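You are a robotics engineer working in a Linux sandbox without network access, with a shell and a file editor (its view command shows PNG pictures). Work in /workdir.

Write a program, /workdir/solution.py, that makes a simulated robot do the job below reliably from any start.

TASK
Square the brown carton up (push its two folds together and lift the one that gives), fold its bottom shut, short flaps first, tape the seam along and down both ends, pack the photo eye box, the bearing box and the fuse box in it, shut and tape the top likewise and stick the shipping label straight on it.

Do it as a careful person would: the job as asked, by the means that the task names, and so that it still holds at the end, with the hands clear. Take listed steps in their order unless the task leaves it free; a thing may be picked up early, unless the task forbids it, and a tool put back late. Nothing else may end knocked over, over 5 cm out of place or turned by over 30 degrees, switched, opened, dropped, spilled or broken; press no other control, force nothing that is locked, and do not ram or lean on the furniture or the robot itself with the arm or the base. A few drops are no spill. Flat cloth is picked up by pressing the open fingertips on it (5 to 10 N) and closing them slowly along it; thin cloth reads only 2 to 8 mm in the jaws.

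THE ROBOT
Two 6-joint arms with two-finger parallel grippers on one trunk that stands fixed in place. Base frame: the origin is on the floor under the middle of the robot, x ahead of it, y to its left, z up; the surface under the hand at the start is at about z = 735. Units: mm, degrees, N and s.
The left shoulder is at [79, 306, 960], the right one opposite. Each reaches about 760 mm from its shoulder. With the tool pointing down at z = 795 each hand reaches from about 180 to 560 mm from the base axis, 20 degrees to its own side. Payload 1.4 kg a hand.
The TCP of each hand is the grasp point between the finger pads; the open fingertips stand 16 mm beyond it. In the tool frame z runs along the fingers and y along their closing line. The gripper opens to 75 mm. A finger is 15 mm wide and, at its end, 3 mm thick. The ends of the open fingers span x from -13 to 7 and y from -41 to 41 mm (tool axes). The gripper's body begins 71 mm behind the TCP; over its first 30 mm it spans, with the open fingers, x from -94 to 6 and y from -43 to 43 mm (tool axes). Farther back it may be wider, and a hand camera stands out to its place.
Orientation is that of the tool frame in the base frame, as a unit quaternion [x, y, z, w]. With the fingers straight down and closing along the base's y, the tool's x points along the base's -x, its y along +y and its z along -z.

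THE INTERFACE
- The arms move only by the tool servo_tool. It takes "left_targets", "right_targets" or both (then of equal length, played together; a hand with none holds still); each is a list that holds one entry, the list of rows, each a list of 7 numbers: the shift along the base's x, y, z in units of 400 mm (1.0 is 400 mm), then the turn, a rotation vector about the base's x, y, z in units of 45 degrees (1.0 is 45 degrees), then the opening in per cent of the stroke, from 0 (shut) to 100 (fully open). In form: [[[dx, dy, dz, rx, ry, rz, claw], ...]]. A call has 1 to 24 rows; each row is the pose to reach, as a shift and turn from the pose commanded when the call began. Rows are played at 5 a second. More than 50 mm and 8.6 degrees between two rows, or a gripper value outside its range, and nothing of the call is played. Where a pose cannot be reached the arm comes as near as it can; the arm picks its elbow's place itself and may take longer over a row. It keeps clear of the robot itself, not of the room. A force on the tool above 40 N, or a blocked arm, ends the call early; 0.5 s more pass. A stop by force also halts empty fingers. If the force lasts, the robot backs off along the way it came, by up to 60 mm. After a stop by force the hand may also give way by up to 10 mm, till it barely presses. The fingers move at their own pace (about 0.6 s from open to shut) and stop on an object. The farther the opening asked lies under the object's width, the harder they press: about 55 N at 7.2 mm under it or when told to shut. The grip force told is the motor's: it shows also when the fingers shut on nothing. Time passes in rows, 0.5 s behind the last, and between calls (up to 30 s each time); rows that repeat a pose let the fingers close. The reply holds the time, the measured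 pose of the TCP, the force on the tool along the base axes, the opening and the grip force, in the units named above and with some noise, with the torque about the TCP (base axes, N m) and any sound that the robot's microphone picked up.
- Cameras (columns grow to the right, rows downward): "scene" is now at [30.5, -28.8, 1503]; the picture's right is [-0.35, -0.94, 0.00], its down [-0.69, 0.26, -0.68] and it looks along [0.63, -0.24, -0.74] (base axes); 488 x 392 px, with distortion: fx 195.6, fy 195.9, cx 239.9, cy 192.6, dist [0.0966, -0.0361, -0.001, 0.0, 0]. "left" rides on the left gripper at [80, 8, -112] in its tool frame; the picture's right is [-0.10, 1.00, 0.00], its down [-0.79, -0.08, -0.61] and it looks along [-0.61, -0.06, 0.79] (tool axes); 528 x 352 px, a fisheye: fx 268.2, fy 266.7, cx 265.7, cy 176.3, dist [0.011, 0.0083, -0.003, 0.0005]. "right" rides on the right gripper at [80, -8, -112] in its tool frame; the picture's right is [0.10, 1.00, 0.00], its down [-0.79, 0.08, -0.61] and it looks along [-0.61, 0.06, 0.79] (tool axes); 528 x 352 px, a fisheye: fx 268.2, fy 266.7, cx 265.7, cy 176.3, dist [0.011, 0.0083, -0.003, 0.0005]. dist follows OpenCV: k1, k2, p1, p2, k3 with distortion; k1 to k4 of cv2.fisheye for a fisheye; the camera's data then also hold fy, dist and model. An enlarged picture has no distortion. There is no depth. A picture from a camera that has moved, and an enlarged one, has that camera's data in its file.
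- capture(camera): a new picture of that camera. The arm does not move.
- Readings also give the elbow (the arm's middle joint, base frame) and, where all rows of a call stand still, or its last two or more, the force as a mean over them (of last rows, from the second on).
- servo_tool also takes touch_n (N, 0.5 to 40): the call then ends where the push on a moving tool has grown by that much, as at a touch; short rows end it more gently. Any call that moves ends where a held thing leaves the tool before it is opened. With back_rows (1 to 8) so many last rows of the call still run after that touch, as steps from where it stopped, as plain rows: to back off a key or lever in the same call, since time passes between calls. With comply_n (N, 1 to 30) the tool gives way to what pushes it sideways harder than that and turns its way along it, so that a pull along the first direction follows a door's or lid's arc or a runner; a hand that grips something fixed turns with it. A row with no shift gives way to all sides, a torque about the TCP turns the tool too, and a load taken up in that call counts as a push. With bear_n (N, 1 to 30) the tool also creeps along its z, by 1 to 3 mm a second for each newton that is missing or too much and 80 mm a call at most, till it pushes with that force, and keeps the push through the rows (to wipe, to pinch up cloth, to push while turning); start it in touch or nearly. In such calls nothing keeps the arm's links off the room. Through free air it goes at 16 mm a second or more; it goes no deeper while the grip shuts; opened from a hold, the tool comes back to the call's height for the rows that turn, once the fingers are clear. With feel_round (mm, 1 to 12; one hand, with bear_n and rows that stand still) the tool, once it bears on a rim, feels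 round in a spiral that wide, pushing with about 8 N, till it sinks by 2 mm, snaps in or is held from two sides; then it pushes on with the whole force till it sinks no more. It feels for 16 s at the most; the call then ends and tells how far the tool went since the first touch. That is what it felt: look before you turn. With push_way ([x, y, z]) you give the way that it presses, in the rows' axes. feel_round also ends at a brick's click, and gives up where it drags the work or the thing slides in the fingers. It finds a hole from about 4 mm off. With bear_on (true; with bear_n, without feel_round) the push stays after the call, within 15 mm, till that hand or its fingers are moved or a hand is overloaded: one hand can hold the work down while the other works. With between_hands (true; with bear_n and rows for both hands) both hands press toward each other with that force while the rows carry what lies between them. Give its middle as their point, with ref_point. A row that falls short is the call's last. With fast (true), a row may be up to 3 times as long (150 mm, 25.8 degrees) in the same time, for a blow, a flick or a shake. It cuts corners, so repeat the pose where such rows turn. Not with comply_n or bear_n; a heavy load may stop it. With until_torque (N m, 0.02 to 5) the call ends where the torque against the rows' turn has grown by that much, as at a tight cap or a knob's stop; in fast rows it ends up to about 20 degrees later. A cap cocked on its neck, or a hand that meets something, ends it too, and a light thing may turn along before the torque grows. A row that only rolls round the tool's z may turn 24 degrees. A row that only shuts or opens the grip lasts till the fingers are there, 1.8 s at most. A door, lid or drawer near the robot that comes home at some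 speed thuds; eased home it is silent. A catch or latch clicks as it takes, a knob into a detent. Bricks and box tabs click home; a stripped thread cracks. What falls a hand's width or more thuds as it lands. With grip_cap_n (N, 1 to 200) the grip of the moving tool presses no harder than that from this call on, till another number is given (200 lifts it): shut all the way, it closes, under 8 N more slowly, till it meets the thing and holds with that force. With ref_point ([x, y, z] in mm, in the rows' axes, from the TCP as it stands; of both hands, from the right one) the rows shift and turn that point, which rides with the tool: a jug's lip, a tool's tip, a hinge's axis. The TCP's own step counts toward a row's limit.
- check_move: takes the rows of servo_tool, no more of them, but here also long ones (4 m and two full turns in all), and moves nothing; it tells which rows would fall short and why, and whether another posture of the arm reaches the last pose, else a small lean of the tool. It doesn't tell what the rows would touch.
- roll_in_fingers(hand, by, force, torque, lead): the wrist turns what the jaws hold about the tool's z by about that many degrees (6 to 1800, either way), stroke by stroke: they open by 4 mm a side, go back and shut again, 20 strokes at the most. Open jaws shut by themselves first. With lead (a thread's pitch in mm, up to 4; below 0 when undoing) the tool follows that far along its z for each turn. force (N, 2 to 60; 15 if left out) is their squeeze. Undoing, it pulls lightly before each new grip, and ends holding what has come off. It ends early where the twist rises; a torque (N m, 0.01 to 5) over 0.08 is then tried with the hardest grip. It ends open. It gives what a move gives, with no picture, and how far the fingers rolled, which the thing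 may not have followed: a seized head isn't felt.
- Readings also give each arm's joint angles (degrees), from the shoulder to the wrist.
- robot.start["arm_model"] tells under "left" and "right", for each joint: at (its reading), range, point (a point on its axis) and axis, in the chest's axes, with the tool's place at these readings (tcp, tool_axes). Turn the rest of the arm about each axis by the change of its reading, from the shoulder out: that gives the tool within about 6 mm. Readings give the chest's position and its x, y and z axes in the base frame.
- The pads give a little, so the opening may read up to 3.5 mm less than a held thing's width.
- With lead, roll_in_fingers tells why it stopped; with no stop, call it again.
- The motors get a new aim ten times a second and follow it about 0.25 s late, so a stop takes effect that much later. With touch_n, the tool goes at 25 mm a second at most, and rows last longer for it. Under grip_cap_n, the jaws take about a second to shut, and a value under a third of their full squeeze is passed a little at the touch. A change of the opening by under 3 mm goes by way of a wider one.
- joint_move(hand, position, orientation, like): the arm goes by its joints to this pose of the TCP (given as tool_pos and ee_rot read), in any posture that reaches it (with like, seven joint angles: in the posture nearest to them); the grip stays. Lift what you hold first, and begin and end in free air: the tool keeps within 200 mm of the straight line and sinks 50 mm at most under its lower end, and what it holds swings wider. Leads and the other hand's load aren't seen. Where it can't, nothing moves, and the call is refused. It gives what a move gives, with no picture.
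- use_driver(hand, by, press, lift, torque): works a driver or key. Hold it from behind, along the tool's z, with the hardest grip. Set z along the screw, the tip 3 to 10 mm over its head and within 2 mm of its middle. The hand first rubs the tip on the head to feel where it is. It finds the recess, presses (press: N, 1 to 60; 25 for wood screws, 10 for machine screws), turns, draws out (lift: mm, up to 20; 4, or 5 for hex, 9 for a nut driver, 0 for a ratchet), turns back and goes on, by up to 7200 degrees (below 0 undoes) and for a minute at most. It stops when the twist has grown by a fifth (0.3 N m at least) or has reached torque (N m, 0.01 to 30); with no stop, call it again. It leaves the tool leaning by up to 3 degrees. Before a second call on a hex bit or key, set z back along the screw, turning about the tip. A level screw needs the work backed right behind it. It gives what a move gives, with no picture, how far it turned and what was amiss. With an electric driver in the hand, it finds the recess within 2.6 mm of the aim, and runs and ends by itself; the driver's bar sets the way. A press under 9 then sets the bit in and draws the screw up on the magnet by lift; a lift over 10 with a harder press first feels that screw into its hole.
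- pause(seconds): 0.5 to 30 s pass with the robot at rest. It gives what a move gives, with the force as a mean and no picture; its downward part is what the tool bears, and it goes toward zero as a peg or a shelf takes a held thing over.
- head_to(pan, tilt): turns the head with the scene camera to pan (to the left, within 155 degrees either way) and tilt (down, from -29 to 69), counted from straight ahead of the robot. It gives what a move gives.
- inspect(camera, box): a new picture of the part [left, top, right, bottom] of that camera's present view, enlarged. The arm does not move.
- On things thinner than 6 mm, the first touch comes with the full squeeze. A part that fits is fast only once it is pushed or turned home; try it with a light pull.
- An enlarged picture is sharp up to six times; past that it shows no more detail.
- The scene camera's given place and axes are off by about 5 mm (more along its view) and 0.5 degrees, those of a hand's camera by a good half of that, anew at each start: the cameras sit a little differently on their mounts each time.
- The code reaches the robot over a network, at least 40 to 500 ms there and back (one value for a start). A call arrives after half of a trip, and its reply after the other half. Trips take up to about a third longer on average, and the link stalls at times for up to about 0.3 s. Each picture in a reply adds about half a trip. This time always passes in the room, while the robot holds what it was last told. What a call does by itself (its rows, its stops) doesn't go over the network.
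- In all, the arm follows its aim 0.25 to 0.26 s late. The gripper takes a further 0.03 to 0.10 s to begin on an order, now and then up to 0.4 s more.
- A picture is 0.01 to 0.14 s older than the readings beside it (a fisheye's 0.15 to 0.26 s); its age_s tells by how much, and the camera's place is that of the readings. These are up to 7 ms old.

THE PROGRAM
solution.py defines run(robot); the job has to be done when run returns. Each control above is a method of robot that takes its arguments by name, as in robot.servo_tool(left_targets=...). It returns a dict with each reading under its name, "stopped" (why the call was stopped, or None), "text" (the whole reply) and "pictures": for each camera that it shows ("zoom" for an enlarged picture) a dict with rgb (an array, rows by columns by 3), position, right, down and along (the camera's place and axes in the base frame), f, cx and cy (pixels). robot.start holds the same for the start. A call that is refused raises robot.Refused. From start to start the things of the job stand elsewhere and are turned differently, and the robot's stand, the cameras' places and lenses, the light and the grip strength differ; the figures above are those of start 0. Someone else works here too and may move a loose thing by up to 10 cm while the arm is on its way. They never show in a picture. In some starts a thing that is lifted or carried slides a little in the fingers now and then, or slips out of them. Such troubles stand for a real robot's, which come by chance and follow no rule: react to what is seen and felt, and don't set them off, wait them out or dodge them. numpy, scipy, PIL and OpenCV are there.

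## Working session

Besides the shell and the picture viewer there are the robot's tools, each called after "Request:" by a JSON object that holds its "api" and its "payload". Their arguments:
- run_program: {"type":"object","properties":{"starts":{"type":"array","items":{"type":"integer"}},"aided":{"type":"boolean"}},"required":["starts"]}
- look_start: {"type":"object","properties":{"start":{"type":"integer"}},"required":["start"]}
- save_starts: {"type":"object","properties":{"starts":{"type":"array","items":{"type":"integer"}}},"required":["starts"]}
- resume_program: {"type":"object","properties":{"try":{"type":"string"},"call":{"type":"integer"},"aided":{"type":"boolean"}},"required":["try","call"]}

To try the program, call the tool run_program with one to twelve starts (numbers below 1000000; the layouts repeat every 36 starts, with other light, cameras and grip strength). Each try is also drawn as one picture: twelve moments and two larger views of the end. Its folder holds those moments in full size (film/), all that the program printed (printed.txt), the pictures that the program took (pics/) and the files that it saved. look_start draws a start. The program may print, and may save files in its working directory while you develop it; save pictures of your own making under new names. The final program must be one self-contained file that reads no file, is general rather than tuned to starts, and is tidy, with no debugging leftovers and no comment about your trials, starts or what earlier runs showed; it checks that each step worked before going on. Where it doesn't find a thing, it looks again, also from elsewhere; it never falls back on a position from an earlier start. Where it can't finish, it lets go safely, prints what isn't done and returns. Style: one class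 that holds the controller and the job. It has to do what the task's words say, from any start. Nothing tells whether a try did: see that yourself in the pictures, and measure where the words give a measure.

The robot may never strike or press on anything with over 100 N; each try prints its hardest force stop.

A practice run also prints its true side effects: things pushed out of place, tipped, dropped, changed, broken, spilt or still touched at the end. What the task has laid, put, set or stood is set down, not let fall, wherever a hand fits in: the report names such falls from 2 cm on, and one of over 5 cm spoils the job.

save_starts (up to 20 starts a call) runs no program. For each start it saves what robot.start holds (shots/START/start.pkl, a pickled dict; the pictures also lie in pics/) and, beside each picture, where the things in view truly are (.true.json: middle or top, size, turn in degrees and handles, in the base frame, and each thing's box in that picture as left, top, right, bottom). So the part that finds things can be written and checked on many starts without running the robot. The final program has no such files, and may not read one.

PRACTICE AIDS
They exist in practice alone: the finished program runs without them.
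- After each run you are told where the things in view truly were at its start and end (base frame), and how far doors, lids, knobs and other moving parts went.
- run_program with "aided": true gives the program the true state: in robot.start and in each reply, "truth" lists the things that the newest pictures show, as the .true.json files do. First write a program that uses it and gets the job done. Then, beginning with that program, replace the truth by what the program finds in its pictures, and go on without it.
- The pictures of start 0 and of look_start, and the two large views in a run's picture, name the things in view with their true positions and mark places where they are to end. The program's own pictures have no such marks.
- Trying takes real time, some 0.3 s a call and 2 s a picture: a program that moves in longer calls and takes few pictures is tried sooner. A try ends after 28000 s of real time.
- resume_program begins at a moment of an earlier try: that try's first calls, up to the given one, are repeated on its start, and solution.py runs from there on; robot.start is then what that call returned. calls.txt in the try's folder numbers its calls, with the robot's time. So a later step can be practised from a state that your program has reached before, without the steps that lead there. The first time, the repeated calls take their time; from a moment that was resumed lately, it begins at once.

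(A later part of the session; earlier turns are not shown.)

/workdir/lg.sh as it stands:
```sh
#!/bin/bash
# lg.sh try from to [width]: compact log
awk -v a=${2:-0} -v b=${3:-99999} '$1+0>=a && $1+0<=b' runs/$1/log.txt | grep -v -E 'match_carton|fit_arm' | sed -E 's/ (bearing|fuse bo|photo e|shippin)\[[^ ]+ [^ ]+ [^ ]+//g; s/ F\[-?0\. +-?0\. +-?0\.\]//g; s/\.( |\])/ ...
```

```bash
cd /workdir && cat src/c_shapes.py harness.py
```

```text
# ---------------------------------------------------------------- the things of the job

BOARD, CARTON_LENGTH, CARTON_WIDTH, FLAP, SLOT = 3.4, 220., 150., 75., 2.6
HALF_HEIGHTS = (51., 47.5, 51., 47.5)               # of the walls; the long ones come first and third
UPRIGHT, UPSIDE_DOWN = 54.4, 126.                    # heights of the carton's middle on its bottom and on its open top
FLAT = 2.2                                           # angle between the walls of the folded carton
BOXES = {'photo eye box': ('blue', (98., 48., 38.)), 'bearing box': ('green', (54., 54., 30.)),
         'fuse box': ('yellow', (66., 40., 26.))}
LABEL_LENGTH, LABEL_WIDTH, FEEDER_HEIGHT = 114., 76., 75.


def block(xs, ys, zs):
    return np.array(list(itertools.product(xs, ys, zs)), float)


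def drum(x, y, radius, zs, sides=24):
    angles = np.arange(sides) * 360 / sides
    return np.concatenate([np.column_stack([x + radius * cos(angles), y + radius * sin(angles), z + 0 * angles])
                           for z in zs])


def placed(pose, shape):
    return [(colour, carry(pose, corners)) for colour, corners in shape]


def carton_shape(corner=90., upper=(0, 0, 0, 0), lower=(0, 0, 0, 0)):
    """The carton round its middle, x along its length; corner is the angle between its walls."""
    parts, across = [], np.array([cos(corner), sin(corner), 0]) * CARTON_WIDTH / 2
    for k, half in enumerate(HALF_HEIGHTS):
        middle, width = (X * CARTON_LENGTH / 2, CARTON_WIDTH) if k % 2 else (-across, CARTON_LENGTH)
        wall = turn(Z, 180 * (k // 2)) @ shift(*middle) @ turn(Z, corner * (k % 2))
        parts.append(carry(wall, block((-width / 2, width / 2), (-BOARD, 0), (-half, half))))
        flap = block((SLOT - width / 2, width / 2 - SLOT), (-BOARD, 0), (0, FLAP))
        parts.append(carry(wall @ shift(z=half) @ turn(X, -upper[k]), flap))
        parts.append(carry(wall @ turn(Y, 180) @ shift(z=half) @ turn(X, -lower[k]), flap))
    return [('card', corners) for corners in parts]


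def lying_shape(corner):
    """The carton on its lower long wall, round that wall's middle; x points to the folding side."""
    rise = shift(cos(corner) * CARTON_WIDTH / 2, 0, BOARD + sin(corner) * CARTON_WIDTH / 2)
    return placed(rise @ turn(X, 90), carton_shape(corner))


def standing(middle, short=0, long=(0, 0)):
    """The carton with its upper flaps at these angles, the left long one first; middle is UPRIGHT or UPSIDE_DOWN."""
    return placed(shift(z=middle), carton_shape(90, (long[1], short, long[0], short), [90 * (middle == UPRIGHT)] * 4))


SHUT, SPRUNG = 90, 48                                # angles of a flap that is held down and of one let go again
ON_END = placed(shift(z=CARTON_LENGTH / 2 + BOARD) @ turn(Y, 90), carton_shape(upper=[90] * 4))


def box_shape(name):
    colour, (long, wide, high) = BOXES[name]
    return [(colour, block((-long / 2, long / 2), (-wide / 2, wide / 2), (0, high)))]


# x points from the free end of the label to its far end
LABEL = [('white', block((-LABEL_LENGTH / 2, LABEL_LENGTH / 2), (-LABEL_WIDTH / 2, LABEL_WIDTH / 2), [FEEDER_HEIGHT]))]


# The tape gun's x runs from its handle to its roller, and its z along the roller.
GUN_REST = 29.                                       # height of its middle when it lies on the table
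ROLLER, ROLLER_RADIUS = np.array([141.5, -50.5, 0]), 12.
GUN = [('red', np.vstack([block((-150, -21.5), (-28.5, -7.5), (-14, 14)), block((-148, -23.5), (-26, -10), (-16, 16))])),
       ('amber', drum(38, 8.5, 53.5, (-24.4, 24.4))), ('black', drum(*ROLLER[:2], 11.5, (-25, 25), 12))]

LEAFLET_FACE = shift(-96.5) @ turn(Y, 29) @ turn(Y, -90)
LEAFLET_PICTURES = np.array([[218, 151, 0], [228, 50, 0], [230, -50, 0], [232, -149, 0], [137, 150, 0], [140, 50, 0],
                             [130, -50, 0], [52, 100, 0], [58, -101, 0]], float)
LEAFLET = [('card', carry(LEAFLET_FACE, drum(x, y, 30, [0], 8))) for x, y, _ in LEAFLET_PICTURES]


def ring(x, y, z, middle=0):
    """Eight points round a rectangle."""
    return np.delete(block((middle - x, middle, middle + x), (-y, 0, y), [z]), 4, 0)


def box_marks(name):
    colour, (long, wide, high) = BOXES[name]
    return [(colour, ring(long / 2 - 4, wide / 2 - 4, high), 1), (colour, ring(long / 2 + 30, wide / 2 + 30, high), -1)]


# What to look for from above: a colour, points of the thing, and whether it shows there or not.
MARKS = {
    'carton': [('card', ring(173, 114, 10, 75), 1), ('card', ring(200, 140, 10, 75), -1)],
    'tape gun': [('amber', drum(38, 8.5, 46, [53], 8), .5), ('red', block((-135, -90, -45, 38), [-16], [45]), .5),
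                 ('red', block((-135, -90), (-75, 40), [45]), -.5), ('amber', drum(38, 8.5, 95, [53], 8), -.5)],
    'label': [('white', ring(42, 28, FEEDER_HEIGHT), 1), ('white', block((0, 35, 70), (-49, 49), [FEEDER_HEIGHT]), -.75),
              ('white', block([72], (-20, 20), [FEEDER_HEIGHT]), -.25)],
    'leaflet': [('card', carry(LEAFLET_FACE, LEAFLET_PICTURES), 1.3),
                ('card', carry(LEAFLET_FACE, LEAFLET_PICTURES + [0, -56, 0]), -.7),
                ('card', carry(LEAFLET_FACE, block((35, 70), (-175, -20, 20, 175), [0])), -.6)],
    **{name: box_marks(name) for name in BOXES}}
SHAPES = {'carton': lying_shape(FLAT), 'tape gun': placed(shift(z=GUN_REST), GUN), 'label': LABEL, 'leaflet': LEAFLET,
          **{name: box_shape(name) for name in BOXES}}


def scan(view, marks, xs, ys, yaws):
    """How well marks fit at best within these ranges, up to about 1, and at which place (x, y, yaw)."""
    step, border = 4, 80
    xs, ys = (np.arange(low - step * border, high + step * border, step) for low, high in (xs, ys))
    maps = {(colour, z): from_above(view, cv2.blur(tint(view, colour), (3, 3)), TABLE + z, xs, ys)
            for colour, z in {(colour, round(z, -1)) for colour, points, _ in marks for z in points[:, 2]}}
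    best = 0., (0., 0., 0.)
    for yaw in yaws:
        score = 0
        for colour, points, weight in marks:
            for x, y, z in carry(turn(Z, yaw), points):
                i, j = round(x / step), round(y / step)
                score = score + weight / len(points) * maps[colour, round(z, -1)][border + i:i - border, border + j:j - border]
        i, j = np.unravel_index(np.nan_to_num(score).argmax(), score.shape)
        if score[i, j] > best[0]:
            best = score[i, j], (xs[border + i], ys[border + j], yaw)
    return best


def table_edges(view):
    """The x of the table's near edge, or of what hides it, and the y of its left edge."""
    def last_rise(light):
        rises = np.ma.masked_invalid(np.log(light[6:] / light[:-6]))
        strength = np.array([np.percentile(row.compressed(), 30) if row.count() > 15 else 0 for row in rises])
        return np.nonzero(strength >= min(.3, .7 * strength.max()))[0][-1]
    grey = np.where(tint(view, 'card') > .6, np.nan, view['light'])
    xs, ys = np.arange(120, 460, 2.), np.arange(620, 150, -2.)
    near = xs[last_rise(from_above(view, grey, TABLE, xs, np.arange(-450, 240, 6.)))]
    return near, ys[last_rise(from_above(view, grey, TABLE, np.arange(near + 30, 800, 6), ys).T)]


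def settle(view, name, place):
    """The place of a thing on the table, refined in a close view, and how well it fits."""
    def shape(values):
        return placed(on_table(*values), SHAPES[name])
    if name != 'label':
        place = climb(lambda values: agreement(view, shape(values)), place, (6, 6, 6))[0]
    return fit(lambda values: [(view, shape(values))], place, (10, 10, 10), (24, 12, 8, 4, 2, 2))[:2]


def slot_light(view, place):
    """How light the folded carton is where the slots between its flaps should be."""
    slots = carry(on_table(*place), block(range(32, 50, 2), np.r_[-120:-55:4, 58:120:4], [9]))
    return sample(view['light'], project(view, slots), 255).reshape(9, -1).mean(1).min()




# ======== development harness
import pickle, time, traceback
np.set_printoptions(precision=1, suppress=True, linewidth=200)
class Counting:
    def __init__(s, robot, n): s.robot = robot; s.n = n; s.start = robot.start; s.Refused = robot.Refused; s.truth = {}; s.now = []; s.t = 0
    def __getattr__(s, k):
        f = getattr(s.robot, k)
        def g(**a):
            s.n += 1
            try: r = f(**a)
            except s.Refused as e: LOG(f'REFUSED {k} {e}'); raise
            s.t = r.get('time_s', s.t)
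            js = lambda: ' '.join(str([round(v) for v in r.get(h + '_joint angles', [])]) for h in SIDE)
            if r.get('stopped'): LOG(f'STOP {k} {r["stopped"][:90]} {js()}')
            if r.get('heard'): LOG(f'heard {r["heard"]}')
            if 'out of reach' in r.get('text', ''): LOG('REACH ' + r['text'][r['text'].index('out of reach') - 11:][:260].replace('\n', ' ') + js())
            if k in ('inspect', 'capture'): s.now = r.get('truth') or []; s.truth.update({t['name']: t for t in s.now})
            return r
        return g
def LOG(t):
    with open('log.txt', 'a') as f: f.write(f'{C.n:4d} {C.t:4.0f} {time.process_time():4.0f} {t}\n')
def traced(name, after=None, before=None):
    f = getattr(Packer, name)
    def g(s, *a, **k):
        if before: LOG(f'{name} {before(s, *a, **k)}')
        r = f(s, *a, **k)
        if after:
            t = after(s, r, *a, **k)
            if t: LOG(f'{name}: {t}')
        return r
    setattr(Packer, name, g)
def angles():
    o = [''.join(w[0] for w in t['name'].split()[2:]).replace('bw', 'Bw') + f"={t['now']:.0f}" for t in C.now if 'now' in t]
    o += [f"{t['name'][:7]}{[round(v) for v in t['centre']]}y{t['yaw']:.0f}t{t['tilt']}" for t in C.now if t['name'] in ('brown carton', 'shipping label', *BOXES)]
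    return ' '.join(sorted(o))
TRUE = {'carton': 'brown carton', 'label': 'shipping label', 'tape gun': 'red tape gun', 'leaflet': 'carton leaflet'}
def versus(s, n):
    t = C.truth.get(TRUE.get(n, n)); return f"{n} {s.places.get(n)} true {t and (t['centre'], t['yaw'], t['tilt'])}"
traced('survey', lambda s, r: f'edges {s.near} {s.left}\n' + '\n'.join('      ' + versus(s, n) for n in s.places))
traced('fit_arm', lambda s, r, h: f'{h} {len(s.sightings[h])} {s.errors[h]}')
traced('measure', lambda s, r, *a: f"{r} {s.places['carton']} {angles()}")
_match = Packer.match
def match(*a):
    r = _match(*a); LOG(f'match_carton {r[0]} {r[1]:.2f}'); return r
Packer.match = staticmethod(match)
for _n in ('tape_cover', 'label_on_top', 'seen_inside'): traced(_n, lambda s, r, *a: f'{r}')
traced('push_box', lambda s, r, n: f'{n} {s.places[n]}')
traced('measure_corner', lambda s, r: f"{s.corner:.1f} {s.places['carton']} {angles()}")
traced('refind', lambda s, r, n: versus(s, n))
traced('confirm', lambda s, r, h, n: f'{r - s.places[n]}')
traced('follow', lambda s, r, ways, *a, **k: ' | '.join(f"{h[0]} {origin(w.poses[-1]).round()} e{(origin(s.tip(h)) - origin(w.poses[-1])).round()} F{w.forces[-1].round()} w{s.opening(h):.0f}" for h, w in ways.items()))
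for _n in ('slide', 'drag', 'shove'): traced(_n, before=lambda s, g: f"{s.places['carton']} -> {g}")
traced('shift_box', lambda s, r, n, d: f'{n} {s.places[n]}')
def rolled(s, r, tape, hold):
    F = inverse(on_table(*s.places['carton'])); p = s.loads['right'].point; now = carry(F @ s.tip('right'), p[None])[0]; aim_ = carry(F @ tape.poses[-1], p[None])[0]
    s.zoom((*s.places['carton'][:2], 880), 560)
    return f"roller {aim_.round()} e{(now - aim_).round()} turn {six_of(F @ s.tip('right') @ inverse(tape.poses[-1]) @ inverse(F))[3:].round()} {angles()}"
traced('roll', rolled)
traced('trim', lambda s, r, h, w, *a: f'{origin(r)} left {s.miss(h, w)}')
def in_hand(s, *a):
    s.reading = s.robot.pause(seconds=.5); view = s.hand_view('right'); load = s.loads['right']; grip = s.grip_
    gun = s.tip('right') @ inverse(grip)
    six, share, _ = fit(lambda six: [(view, placed(gun @ nudge(six), GUN))], np.zeros(6), (5, 1.5, 5, 2, 4, 1), (20, 12, 8, 4, 2, 2))
    pickle.dump((dict(view, tints={}), gun), open(f'gun_{C.n}.pkl', 'wb'))
    t = [t for t in C.now if t['name'] == 'red tape gun']
    return f"in hand {six} {share:.2f} est {origin(gun)} true {t and (t[0]['centre'], t[0]['tilt'])} q {s.read_joints('right')} lag {s.command['right'][:6] - s.read_joints('right')}"
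_choose = Packer.choose_gun_grip
def choose(s):
    r = _choose(s); s.grip_ = r[0]; LOG(f'gun grip {origin(r[0])} tilt {bearing(-r[0][2, 2], r[0][0, 2]):.0f}'); return r
Packer.choose_gun_grip = choose
traced('roll_tape', in_hand, in_hand)
traced('break_open', lambda s, r, p: f"{r} span {length(origin(s.tip('left')) - origin(s.tip('right'))):.1f}")
traced('let_go', before=lambda s: traceback.format_exc(limit=-1).strip().split('\n')[-1])
_plan = Packer.plan
def plan(s, hand, action, start=None, goal=None, load=EMPTY, blocks=()):
    c = s.rate(hand, action, s.places['carton'] if start is None else start, goal, load, blocks=blocks)
    if c.min() > 8: LOG(f'plan {hand} cost {c.min():.1f} option {c.argmin()}')
    return _plan(s, hand, action, start, goal, load, blocks)
Packer.plan = plan
def run(robot):
    global C
    C = Counting(robot, RESUME[1] if RESUME else 0); first = 0
    if RESUME:
        job = Packer.__new__(Packer); first, state = pickle.load(open(f'/workdir/runs/{RESUME[0]}/state_{RESUME[1]}.pkl', 'rb')); job.__dict__.update(state, robot=C, loads=dict.fromkeys(SIDE, EMPTY), returns={}, homes={}, adrift=set(), laid=set()); first += first >= 2 and RESUME[0] < '042'
    else: job = Packer(C)
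    todo = job.steps()
    def wrapped(k, name, step):
        def g():
            state = {a: v for a, v in job.__dict__.items() if a not in ('robot', 'steps', 'loads', 'returns')}
            state['sight'] = None
            if state['scene']: state['scene'] = {a: v for a, v in state['scene'].items() if a not in ('rgb', 'chroma', 'tints')}
            state['reading'] = {a: v for a, v in state['reading'].items() if a != 'pictures'}
            pickle.dump((k, state), open(f'state_{C.n}.pkl', 'wb')); LOG(f'==== {k} {name}'); step()
        return g
    job.steps = lambda: [(n, wrapped(k, n, f)) for k, (n, f) in enumerate(todo)][first:UPTO]
    try: job.run()
    except Exception: LOG(traceback.format_exc()); print(traceback.format_exc()[-600:])
    try:
        job.zoom((*job.places['carton'][:2], 800), 450); C.capture(camera='scene')
        LOG('final ' + angles() + str([(t['centre'], t['yaw']) for t in C.now if t['name'] in ('red tape gun', 'label feeder')]))
        if C.now: job.stand_back(PARKED); C.head_to(pan=150., tilt=0.)
    except Exception: pass
    LOG('end')
```

```bash
cd /workdir && for s in 28 3 12 11 27 4 34 30 25 19 8 16; do echo "=== $s"; grep -E '====|let_go|STOP|REFUSED|Traceback' runs/042_start$s/log.txt | sed -E 's/ +/ /g' | cut -c1-110 | awk '/====/{printf "%s:%s(%s) ", $5,$1,$2; next}{print "\n   " $0}'; echo; done
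```

```text
=== 28
0:0(0) 1:29(26) 2:88(126) 3:88(126) 4:111(220) 5:121(249) 6:130(276) 
    173 389 33 let_go RuntimeError: the tape does not run
6:183(414) 
    223 528 42 let_go RuntimeError: the tape does not run
6:233(553) 
    248 600 50 let_go RuntimeError: the long flaps do not shut

=== 3
0:0(0) 1:12(6) 2:73(121) 3:87(150) 4:110(243) 5:120(275) 6:128(302) 7:195(475) 8:205(506) 9:214(535) 10:215(535) 11:230(574) 12:249(622) 13:284(701) 14:302(753) 
    353 883 58 let_go RuntimeError: the tape does not run
14:368(932) 
    402 1026 63 let_go RuntimeError: the tape does not run
14:416(1073) 
    424 1096 66 STOP servo_tool stopped in row 12 (right hand): the force on the tool passed its limit at 40 N (t

    426 1098 66 let_go RuntimeError: stopped in row 12 (right hand): the force on the tool passed its limit at 40

=== 12
0:0(0) 1:12(7) 2:71(140) 3:71(140) 4:126(324) 5:137(360) 6:145(390) 7:202(550) 8:212(585) 9:222(617) 10:223(617) 11:256(705) 
    278 754 59 REFUSED joint_move it found no way there; nothing moved

    279 755 59 let_go RuntimeError: a pose was out of reach
11:286(774) 
    292 787 59 let_go RuntimeError: a pose was out of reach
11:297(803) 
    303 817 60 let_go RuntimeError: a pose was out of reach

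=== 11
0:0(0) 1:12(6) 2:71(120) 3:85(154) 
    111 216 20 let_go RuntimeError: the hand did not get round the photo eye box

    121 233 21 let_go RuntimeError: the hand did not get round the photo eye box

    131 250 21 let_go RuntimeError: the hand did not get round the photo eye box
3:135(259) 
    142 274 27 let_go RuntimeError: the hand did not get round the photo eye box

    152 291 28 let_go RuntimeError: the hand did not get round the photo eye box

    162 308 29 let_go RuntimeError: the hand did not get round the photo eye box
3:166(317) 
    173 331 35 let_go RuntimeError: the hand did not get round the photo eye box

    183 348 35 let_go RuntimeError: the hand did not get round the photo eye box

    193 366 36 let_go RuntimeError: the hand did not get round the photo eye box

=== 27
0:0(0) 1:12(5) 2:70(105) 3:102(178) 
    115 229 22 STOP servo_tool stopped in row 4 (right hand): the force on the tool passed its limit at 47 N (the

    117 231 22 let_go RuntimeError: stopped in row 4 (right hand): the force on the tool passed its limit at 47 N
3:121(243) 4:145(338) 5:157(370) 
    161 382 40 STOP servo_tool stopped in row 20 (right hand): the held thing left the tool; the commanded pose i
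6:168(400) 7:233(564) 8:243(597) 9:251(622) 10:260(650) 11:278(703) 12:295(742) 
    307 768 68 STOP servo_tool stopped in row 13 (right hand): the held thing left the tool; the commanded pose i

    309 769 68 let_go RuntimeError: stopped in row 13 (right hand): the held thing left the tool; the commanded p
12:313(779) 
    367 846 71 let_go RuntimeError: not found: fuse box
12:371(856) 
    419 904 74 let_go RuntimeError: not found: fuse box

=== 4
0:0(0) 1:12(6) 2:70(115) 3:84(145) 4:138(297) 5:148(325) 
    152 336 31 STOP servo_tool stopped in row 20 (right hand): the held thing left the tool; the commanded pose i

    155 339 31 STOP servo_tool stopped in row 1 (right hand): the held thing left the tool; the commanded pose is
6:162(356) 
    246 576 56 let_go RuntimeError: the right hand has no way there
6:256(605) 
    283 688 62 let_go RuntimeError: the right hand has no way there
6:294(722) 
    297 726 63 let_go RuntimeError: the right hand has no way there

=== 34
0:0(0) 1:12(7) 2:71(120) 3:85(151) 4:123(277) 5:134(312) 6:143(340) 
    214 526 42 let_go RuntimeError: the tape does not run
6:224(554) 
    227 559 46 let_go RuntimeError: the left hand has no way there
6:231(571) 
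    234 575 50 let_go RuntimeError: the left hand has no way there

=== 30
0:0(0) 1:13(10) 2:73(140) 3:73(140) 4:112(278) 5:122(309) 6:130(338) 7:196(521) 8:207(555) 9:218(588) 10:227(615) 11:260(695) 12:277(741) 13:309(809) 14:326(864) 15:392(1043) 16:411(1097) 
=== 25
0:0(0) 1:12(6) 2:72(118) 3:102(185) 4:125(274) 5:136(306) 6:144(331) 7:210(498) 8:220(528) 
    231 560 41 let_go RuntimeError: the carton did not turn over
8:235(567) 9:236(567) 10:237(567) 11:251(604) 12:266(634) 13:284(676) 
    297 709 53 STOP servo_tool stopped in row 21 (left hand): the held thing left the tool; the commanded pose is
14:304(728) 15:371(886) 16:391(938) 
=== 19
0:0(0) 1:12(6) 2:71(118) 3:71(118) 4:145(393) 5:156(426) 6:165(453) 
    208 568 70 let_go RuntimeError: the tape does not run
6:223(614) 7:281(760) 8:291(791) 9:302(821) 10:303(821) 11:335(892) 
    361 944 95 let_go RuntimeError: the bearing box is not in the fingers
11:366(959) 
    399 1014 98 STOP servo_tool stopped in row 8 (right hand): the held thing left the tool; the commanded pose i

    401 1016 98 let_go RuntimeError: stopped in row 8 (right hand): the held thing left the tool; the commanded p
11:406(1031) 12:434(1094) 13:468(1167) 
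    481 1203 105 STOP servo_tool stopped in row 21 (right hand): the held thing left the tool; the commanded pose
14:488(1222) 15:561(1395) 16:581(1444) 
=== 8
0:0(0) 1:12(6) 2:69(112) 3:69(112) 
    78 136 13 let_go RuntimeError: the fuse box is not in the fingers
4:133(288) 5:144(320) 6:152(345) 7:211(494) 8:220(523) 9:229(551) 10:230(551) 11:246(596) 12:261(628) 13:276(660) 
    289 695 60 STOP servo_tool stopped in row 21 (left hand): the held thing left the tool; the commanded pose is
14:297(714) 15:364(874) 16:384(928) 
=== 16
0:0(0) 1:12(6) 2:70(117) 
    76 130 7 let_go RuntimeError: the photo eye box is no longer where it was
2:80(139) 3:115(212) 4:138(308) 5:149(341) 
    153 354 25 STOP servo_tool stopped in row 20 (left hand): the held thing left the tool; the commanded pose is
6:160(374) 7:258(618) 8:267(648) 9:276(677) 10:277(677) 11:292(719) 12:308(755) 13:325(793) 
    338 830 63 STOP servo_tool stopped in row 20 (left hand): the held thing left the tool; the commanded pose is

    339 831 63 STOP joint_move stopped (left hand): the held thing left the tool; the commanded pose is now the m
14:346(851) 15:421(1051) 16:441(1103) 
```

```bash
cd /workdir && ./lg.sh 042_start28 130 260 200
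```

```text
 130 276 26 measure: 0 [397.3 -79.1 -94.3] Bw=92 brown c[331, -70, 861]y-94t90 lbf=93 lw=88 rbf=93 rw=88
 130 276 26 ==== 6 fold the long flaps and tape the seam of the bottom
 131 276 26 measure: 0 [397 -79 85.8] Bw=92 brown c[331, -70, 861]y-94t90 lbf=93 lw=88 rbf=93 rw=88
 133 279 26 refind: tape gun [423.8 -538.2 10.7] true ([440.0, -536.0, 764.0], 10.0, 0)
 133 279 26 gun grip [-36.3 -18 -15.4] tilt 33
 133 279 29 drag [397 -79 85.8] -> [400.9 -91.6 5.9]
 136 293 29 r [321 -73 953] e[0 -1 -0] w30
 137 296 29 r [321 -73 953] e[-1 -2 -1] w3
 138 301 29 r [393 -15 953] e[4 -1 3] F[1 0 0] w3
 139 302 29 r [393 -15 953] e[0 -1 1] w30
 140 303 29 r [393 -15 1013] e[0 -2 -0] w30
 143 309 29 measure: 0 [410.7 -89.8 5.8] Bw=92 brown c[418, -11, 861]y-174t90 lbf=93 rbf=92 rw=88
 145 317 33 l [402 -2 967] e[-1 1 4] w0 | r [420 -178 967] e[-2 -0 -3] w0
 146 322 33 l [408 -68 917] e[2 3 -3] F[0 -0 -7] w0 | r [413 -112 917] e[-1 -2 -2] F[-0 0 -7] w0
 149 339 33 l [366 -94 915] e[-5 7 3] F[0 0 -15] w41
 150 341 33 r [418 -167 994] e[-1 0 -2] w0
 150 341 33 gun grip [-36.3 -18 -15.4] tilt 33
 152 345 33 r [391 -563 849] e[-1 3 2] w52
 154 346 33 confirm: [1.5 -1.2 -0.4]
 155 349 33 r [393 -564 749] e[0 1 3] w52
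 156 351 33 r [393 -564 749] e[-0 1 1] w22
 157 354 33 r [393 -564 849] e[-1 3 -4] w22
 159 355 33 roll_tape in hand [0.6 -0.1 0.8 -0.7 -1.2 0.1] 0.53 est [424.6 -536.8 860.6] true ([440.0, -535.0, 860.0], 0) q [-46.6 24 104.1 26.3 28.8 -50.5] lag [-0.1 -1.5 -1.3 -1.7 2.3 -0 ]
 162 364 33 r [536 -62 1034] e[-2 2 3] w22
 163 365 33 r [536 -62 1034] e[-2 2 3] w22
 164 366 33 r [539 -64 1032] e[-3 3 3] w22
 164 366 33 trim: [2.4 -2.2 -2.7] left [-0.4 0.9 -0.2]
 165 369 33 heard rip
 165 369 33 r [525 -65 1080] e[-1 1 2] F[-6 -1 0] w22 | l [366 -94 915] e[-2 8 2] F[5 0 -15] w41
 166 369 33 roll: roller [128 -2 164] e[-4 2 1] turn [0 1 -0] Bw=92 bbf=90 brown c[419, -11, 861]y-174t90 fbf=90 lbf=93 lw=88 rbf=94 rw=88
 167 374 33 heard rip
 167 374 33 r [444 -71 1108] e[35 -11 -39] F[0 0 -9] w22 | l [366 -94 915] e[-7 3 3] F[0 0 -15] w41
 168 374 33 roll: roller [65 -0 194] e[51 -42 -31] turn [-8 -6 -3] Bw=92 bbf=90 brown c[417, -15, 862]y-175t90 fbf=90 ftf=-2 lbf=93 lw=88 rbf=94 rw=88
 169 379 33 heard snap
 170 381 33 l [405 -33 915] e[3 -1 3] F[0 0 -14] w0
 172 389 33 r [169 -99 1061] e[1 -0 6] w22 | l [405 -33 915] e[-12 -2 3] F[0 0 -14] w0
 173 389 33 roll: roller [-133 -0 181] e[3 3 8] turn [1 -1 0] Bw=93 bbf=90 brown c[327, 8, 861]y159t90 fbf=90 lbf=93 lw=87 rbf=93 rw=87
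 173 389 33 let_go RuntimeError: the tape does not run
 174 392 33 l [393 -35 979] e[-2 -0 -3] w12
 175 393 33 r [170 -99 1067] e[0 0 0] w22
 179 406 33 r [393 -564 755] e[-0 -0 2] w22
 180 408 33 r [393 -564 749] e[-2 -1 2] F[0 0 -2] w22
 181 409 33 r [393 -564 749] e[-1 -1 1] w52
 182 411 33 r [393 -564 849] e[-4 1 -4] w52
 183 414 33 ==== 6 fold the long flaps and tape the seam of the bottom
 184 414 34 measure: 4 [285.6 -62.5 -21.4] Bw=93 bbf=90 brown c[328, 10, 861]y159t90 fbf=90 lbf=93 lw=87 rbf=93
 186 418 34 refind: tape gun [422.3 -539.7 10.8] true ([439.0, -537.0, 764.0], 10.0, 0)
 186 418 34 gun grip [-36.3 -18 -15.4] tilt 33
 186 418 37 shove [285.6 -62.5 -21.4] -> [402.4 -78.8 6.7]
 189 433 37 l [321 27 861] e[1 -1 2] w48 | r [250 -152 861] e[-0 -0 1] w48
 190 436 37 l [315 11 861] e[7 3 -0] F[-3 -7 0] w48 | r [257 -136 861] e[-3 -9 -8] F[3 7 0] w48
 191 440 37 l [393 0 861] e[1 4 -2] F[1 -7 0] w48 | r [412 -158 861] e[4 -3 1] F[-1 7 0] w48
 192 443 37 l [387 49 931] e[-0 1 -4] w48 | r [417 -206 931] e[-2 -1 -4] w48
 194 448 38 measure: 0 [401.7 -80.3 6.7] Bw=93 bbf=90 brown c[409, -1, 861]y-173t90 fbf=90 lbf=93 rbf=92 rw=87
 196 456 41 l [391 8 967] e[-0 -0 2] w0 | r [412 -168 967] e[-0 -0 -1] w0
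 197 461 41 l [399 -58 917] e[-2 3 -3] F[0 -0 -8] w0 | r [404 -102 917] e[-11 -7 -2] F[-0 0 -8] w0
 200 478 41 l [357 -86 915] e[-12 16 3] F[0 0 -15] w41
 201 480 41 r [411 -157 994] e[-2 -0 -3] w0
 201 480 41 gun grip [-37.7 -18 -16.3] tilt 27
 203 484 41 r [389 -564 848] e[-1 1 2] w52
 205 486 41 confirm: [1.8 -1.6 -0.3]
 206 488 41 r [390 -566 748] e[0 -1 2] w52
 207 490 41 r [390 -566 748] e[-1 -1 1] w22
 208 493 41 r [390 -566 848] e[-3 2 -3] w22
 210 494 41 roll_tape in hand [2.6 0.4 0.6 -1 -1.3 0.7] 0.55 est [421.4 -539.1 860.6] true ([437.0, -537.0, 860.0], 0) q [-45 26.1 99.4 32.3 23.6 -50.7] lag [0.1 -1.3 -1.7 -1.3 2 0.2]
 213 503 41 r [526 -49 1036] e[0 0 3] w22
 214 504 42 r [526 -49 1036] e[-1 1 3] w22
 214 504 42 trim: [0 0 0] left [0.4 1.7 2.8]
 215 507 42 heard rip
 215 507 42 r [513 -51 1084] e[-2 -1 3] F[-6 -1 0] w22 | l [357 -86 915] e[-9 11 2] F[5 1 -15] w42
 216 507 42 roll: roller [125 0 167] e[-4 0 3] turn [0 0 -0] Bw=93 bbf=90 brown c[409, -7, 861]y-173t90 fbf=90 ftf=-4 lbf=93 lw=87 rbf=92 rw=87
 217 512 42 r [434 -60 1109] e[33 -9 -40] F[0 0 -9] w22 | l [357 -86 915] e[-11 7 3] F[0 0 -15] w41
 218 512 42 roll: roller [65 0 194] e[51 -39 -32] turn [-8 -7 -3] Bw=93 bbf=90 brown c[408, -10, 862]y-174t90 fbf=90 ftf=-5 lbf=93 lw=87 rbf=92 rw=87
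 219 518 42 heard snap
 220 519 42 l [395 -24 915] e[-4 0 3] F[0 0 -14] w0
 222 528 42 r [160 -92 1062] e[0 0 6] w22 | l [395 -24 915] e[-21 1 3] F[0 0 -14] w0
 223 528 42 roll: roller [-133 0 181] e[4 3 9] turn [1 -2 0] Bw=93 bbf=90 brown c[329, 8, 861]y162t90 fbf=90 ftf=-5 lbf=93 lw=87 rbf=92 rw=87
 223 528 42 let_go RuntimeError: the tape does not run
 224 531 42 l [374 -23 979] e[-1 1 -4] w12
 225 532 42 r [159 -92 1068] e[1 0 2] w22
 229 545 42 r [390 -566 754] e[-1 -0 3] w22
 230 547 42 r [390 -566 748] e[-3 -0 2] F[0 0 -2] w22
 231 548 42 r [390 -566 748] e[-1 -2 2] w52
 232 550 42 r [390 -566 848] e[-1 1 -4] w52
 233 553 42 ==== 6 fold the long flaps and tape the seam of the bottom
 234 553 43 measure: 4 [294 -64.1 -19.1] Bw=93 bbf=90 brown c[333, 10, 861]y161t90 fbf=90 ftf=-2 lbf=93 lw=87 rbf=92
 236 557 43 refind: tape gun [420.5 -540.5 11.1] true ([437.0, -538.0, 764.0], 10.0, 0)
 236 557 43 gun grip [-37.7 -18 -16.3] tilt 27
 236 557 46 shove [294 -64.1 -19.1] -> [385.8 -73.1 11.2]
 239 572 46 l [326 27 861] e[2 -2 3] w48 | r [262 -155 861] e[-0 -1 0] w48
 240 574 46 l [320 11 861] e[5 4 1] F[-2 -7 0] w48 | r [268 -139 861] e[-6 -7 -8] F[2 7 0] w48
 241 578 46 l [370 5 861] e[3 4 -0] F[1 -7 0] w48 | r [401 -151 861] e[3 -4 -0] F[-1 7 0] w48
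 242 581 46 l [361 53 931] e[-0 -0 -1] w48 | r [411 -199 931] e[-2 -0 -4] w48
 245 588 47 measure: 0 [386.4 -75.6 11.8] Bw=93 bbf=90 brown c[386, 3, 861]y-168t90 fbf=90 lbf=93 rbf=92 rw=87
 247 595 50 l [368 11 967] e[-1 -1 1] w0 | r [405 -162 967] e[1 -1 -1] w0
 248 600 50 l [382 -54 917] e[2 10 -3] F[0 -0 -8] w0 | r [391 -97 917] e[-19 -10 -3] F[-0 0 -8] w0
 248 600 50 let_go RuntimeError: the long flaps do not shut
 249 603 50 l [384 -44 975] e[-1 -1 2] w12
 250 605 50 r [372 -105 975] e[-3 -0 -4] w12
 254 612 50 final Bw=92 bbf=90 brown c[387, 6, 861]y-168t90 fbf=90 lbf=93 rbf=92 rw=88 -538.0, 764.0], 10.0), ([612.0, 125.0, 772.0], -90.0)]
 256 619 50 end
```

```bash
cd /workdir && grep -h -E 'roll_tape|gun grip|trim' runs/042_start*/log.txt | grep -v 'trim: \[ *-\?0\. \+-\?0\. ' | sed -E 's/ +/ /g; s/\[ /[/g' | cut -c1-220 | grep roll_tape | head -70
```

```text
 173 477 43 roll_tape in hand [-0.3 0.2 -0.3 -0.9 -1.1 0.4] 0.52 est [522.6 -492.5 861.5] true ([534.0, -493.0, 860.0], 0) q [-33.3 33.9 89.3 28.5 25. -40.4] lag [-0.1 -2. -0.8 -2.7 1.9 0.3]
 193 528 43 roll_tape: in hand [-0.6 0.1 -2. 0.3 0.3 -0. ] 0.44 est [204.3 -99.9 1077.9] true ([209.0, -100.0, 1080.0], 91) q [23.7 -62.1 142. 39.4 43.1 113.1] lag [-0.6 -0.3 -2. -3.9 2.1 -1. ]
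 227 546 44 roll_tape in hand [-0.7 1.3 -0.7 -0.7 -0.5 0.4] 0.51 est [383.7 -690.6 860.2] true ([390.0, -686.0, 858.0], 0) q [-62.4 48. 64.2 53.7 32.3 -68.3] lag [-0.2 -2.1 -0.6 -0.9 2.9 0.2]
 249 595 44 roll_tape: in hand [-0.8 1.1 -7.5 -0.8 2.7 0.3] 0.40 est [140.6 -85.3 1080.4] true ([138.0, -81.0, 1081.0], 91) q [32. -61.6 139.6 48.9 50.7 104.1] lag [0.5 -1. -1.1 -4. 1.9 0.2]
 392 979 73 roll_tape in hand [-0.1 1.1 -1.5 -1. -0.3 0.1] 0.50 est [382.2 -693.1 861.3] true ([388.0, -689.0, 858.0], 0) q [-62.8 48.2 63.6 54. 32.5 -68.1] lag [-0.1 -2. -0.6 -1. 2.6 0.2]
 412 1028 73 roll_tape: in hand [-1.3 0.5 -10.1 -1.2 3.8 0. ] 0.44 est [163.5 -85.2 1005.8] true ([162.0, -80.0, 1003.0], 91) q [18. -36.2 146.1 54.7 65.5 61.5] lag [0.4 -1. -0.8 -2.7 4.5 1.2]
 202 554 70 roll_tape in hand [-3.1 -0.1 -9.4 -0.4 3. 0.1] 0.36 est [531.7 -540.4 861.6] true ([535.0, -547.0, 860.0], 0) q [-35.1 39.5 81.5 30.8 19.2 -24.3] lag [-0. -1.9 -1.3 -2.9 1.6 0.2]
 251 695 79 roll_tape in hand [-2.7 -0.4 -12.1 -1.7 3.7 0. ] 0.43 est [541. -550.6 861.2] true ([544.0, -557.0, 859.0], 0) q [-35.8 43.3 74.8 34.4 20.4 -26.9] lag [-0. -2.1 -1.1 -2.9 1.9 0.2]
 272 741 79 roll_tape: in hand [-1.8 0.7 -9.4 -1.9 2.4 -0.2] 0.45 est [241.1 -103.3 1081.1] true ([247.0, -108.0, 1084.0], 91) q [15.7 -53.9 141.4 37.5 44.6 113.6] lag [-0.2 -0.5 -1.2 -5.1 1.7 -0.5]
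 532 1331 113 roll_tape in hand [-2. -0.3 -11.5 -2. 3.4 0. ] 0.43 est [541.1 -552.7 861.2] true ([544.0, -560.0, 859.0], 0) q [-35.9 43.3 74.8 34.1 20.2 -26.4] lag [-0.1 -2.2 -1.1 -2.9 1.7 0.2]
 552 1373 114 roll_tape: in hand [-1.6 0.4 -9.4 -1.7 2.6 -0.4] 0.48 est [247.1 -134.9 1006.9] true ([253.0, -140.0, 1009.0], 91) q [-4.5 -44.7 151.9 41. 63.4 85.3] lag [-0.4 0.2 -1.6 -2.6 3.7 -1.3]
 180 432 35 roll_tape in hand [-1.5 0.9 -2.3 -0.7 -0.3 0.3] 0.50 est [435. -556.3 862.4] true ([441.0, -555.0, 861.0], 0) q [-44.2 33.7 90.1 40.9 27.3 -50.9] lag [-0.2 -1.1 -2. -0.7 2.5 -0.2]
 201 478 36 roll_tape: in hand [-0.2 1. -4.6 1.3 1.1 -0.1] 0.44 est [157.2 -65. 1079.9] true ([164.0, -61.0, 1079.0], 91) q [35.7 -56.1 142.7 39.9 40. 116.7] lag [-0.4 -0.4 -1.6 -4.9 1.5 -0.8]
 341 821 60 roll_tape in hand [0. 0.8 -1.3 -0.2 -0.6 -0.2] 0.45 est [433.2 -561.9 862.8] true ([441.0, -561.0, 862.0], 0) q [-44.8 34.3 88.8 42.1 27.2 -51.6] lag [-0. -1.9 -0.4 -1.9 2.7 0.4]
 362 867 60 roll_tape: in hand [1.1 0.8 -3. 1.2 0.5 -0.1] 0.46 est [190.6 -112.9 1003.3] true ([198.0, -109.0, 1000.0], 91) q [5.2 -40.3 150.3 51.9 62.5 74.7] lag [0.2 -0.7 -1.7 -2.2 3.9 0.1]
 197 479 46 roll_tape in hand [-3.9 -1.7 1.1 -0.8 -0.5 -0.1] 0.49 est [418.3 -647.9 860.1] true ([410.0, -658.0, 856.0], 1) q [-58.1 34. 87.5 31. 25.4 -51.8] lag [-0.2 -1.6 -1.5 -1.5 2.5 -0. ]
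 220 527 46 roll_tape: in hand [-4. -1.3 -4.9 0.5 2.3 -0.2] 0.40 est [248.4 -154.4 1077.3] true ([247.0, -163.0, 1082.0], 92) q [-5.8 -60.8 137.3 53.9 54.2 93. ] lag [-0.3 -0.3 -1.7 -2.6 3.1 -0.9]
 159 355 33 roll_tape in hand [0.6 -0.1 0.8 -0.7 -1.2 0.1] 0.53 est [424.6 -536.8 860.6] true ([440.0, -535.0, 860.0], 0) q [-46.6 24. 104.1 26.3 28.8 -50.5] lag [-0.1 -1.5 -1.3 -1.7 2.3 -0. ]
 210 494 41 roll_tape in hand [2.6 0.4 0.6 -1. -1.3 0.7] 0.55 est [421.4 -539.1 860.6] true ([437.0, -537.0, 860.0], 0) q [-45. 26.1 99.4 32.3 23.6 -50.7] lag [0.1 -1.3 -1.7 -1.3 2. 0.2]
 165 406 33 roll_tape in hand [0.8 0.5 -3.1 0.5 1.6 0.2] 0.56 est [518.2 -661.7 859. ] true ([521.0, -669.0, 860.0], 6) q [-47.2 58.6 49.6 47.6 30.2 -57.9] lag [-0. -2.1 -1.3 -2.1 2.4 0.3]
 186 452 34 roll_tape: in hand [0.5 0.9 2.5 0. -0.1 -0.3] 0.51 est [219.1 -128.1 1080.6] true ([216.0, -137.0, 1079.0], 92) q [20.3 -61.3 138.5 51.5 29.1 111.9] lag [0.5 -0.7 -1.3 -5.7 0.4 0.1]
 346 866 58 roll_tape in hand [1.6 1. -4.8 0.5 1.9 0.3] 0.60 est [516.5 -670.5 860.3] true ([521.0, -678.0, 860.0], 6) q [-47.9 59.4 48. 47.9 29.9 -56.8] lag [0.1 -1.9 -1.5 -2.2 2.1 0.4]
 395 1009 63 roll_tape in hand [-0.2 0.5 -5.1 0.4 1.5 0.3] 0.57 est [525.6 -679.2 860.5] true ([528.0, -686.0, 860.0], 6) q [-47.6 62.7 41.7 49.7 29. -54.9] lag [-0. -2.1 -1.4 -2.1 2.1 0.2]
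 167 448 36 roll_tape in hand [-1.3 0.6 -1.5 -1. -0.5 0.6] 0.51 est [536.9 -584.2 863.6] true ([537.0, -587.0, 862.0], 0) q [-39.6 51.5 59.1 47.4 24.4 -43.4] lag [0. -1.5 -1.6 -2.1 2.4 0. ]
 187 497 36 roll_tape: in hand [-2.3 0.5 -7.1 0.2 2.5 -0. ] 0.39 est [242. -105.2 1077.9] true ([238.0, -108.0, 1077.0], 91) q [16.7 -54.9 142.5 38. 43.4 112. ] lag [0.2 -0.1 -2.2 -4.2 1.3 -0.6]
 363 969 65 roll_tape in hand [-1.2 -0. -1.1 -1.2 -0.1 0.1] 0.52 est [538.6 -588.3 863.4] true ([539.0, -591.0, 861.0], 1) q [-39.8 52.3 57.7 47.8 24.2 -42.9] lag [-0.2 -2.1 -0.5 -2.5 2.4 0. ]
 383 1021 66 roll_tape: in hand [-1.8 0.1 -3.4 0.7 1.7 -0.3] 0.41 est [261.1 -48.7 1008.8] true ([258.0, -51.0, 1007.0], 91) q [27.7 -36.9 154. 7.6 41.4 113.5] lag [0.3 -1.3 -1.1 -5. 1.1 -0.3]
 196 484 41 roll_tape in hand [-0.6 -0.3 -3.7 -0.1 -0.5 0.3] 0.52 est [595.6 -599.5 859.6] true ([602.0, -601.0, 856.0], 0) q [-37.3 58.7 46.3 42.3 20.7 -26.6] lag [-0.2 -2.3 -1.4 -2.8 1.6 0.2]
 181 428 42 roll_tape in hand [-1.6 -0. -7.7 0.2 2.9 -0.1] 0.49 est [441.7 -535.5 861.3] true ([451.0, -538.0, 860.0], 0) q [-41.3 25. 104.5 24.7 22.7 -38.5] lag [-0.1 -1.8 -1. -2.6 1.8 0.4]
 202 475 43 roll_tape: in hand [-1.4 0.1 -7. 0.5 2.7 -0.1] 0.46 est [171.6 -85.4 1079.4] true ([176.0, -87.0, 1080.0], 91) q [22.5 -56.1 140.3 47.4 52.4 99.9] lag [0.1 -0.7 -1.3 -4.2 1.9 -0.3]
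 334 808 67 roll_tape in hand [-0.9 -0.2 -7.1 -0.2 2.7 -0.3] 0.48 est [440.9 -537.9 862.2] true ([451.0, -540.0, 861.0], 0) q [-41.4 24.8 104.5 24.7 22.2 -37.9] lag [-0.1 -1.7 -0.9 -2.8 2.1 0.2]
 355 854 67 roll_tape: in hand [3.1 1.2 -5.5 -0.3 2.2 0.4] 0.44 est [195.3 -122.1 1004.9] true ([201.0, -124.0, 1003.0], 91) q [-1.2 -39. 148. 61.2 66.3 55.9] lag [0.1 0.2 -1.6 -1.1 4.7 -0.7]
```

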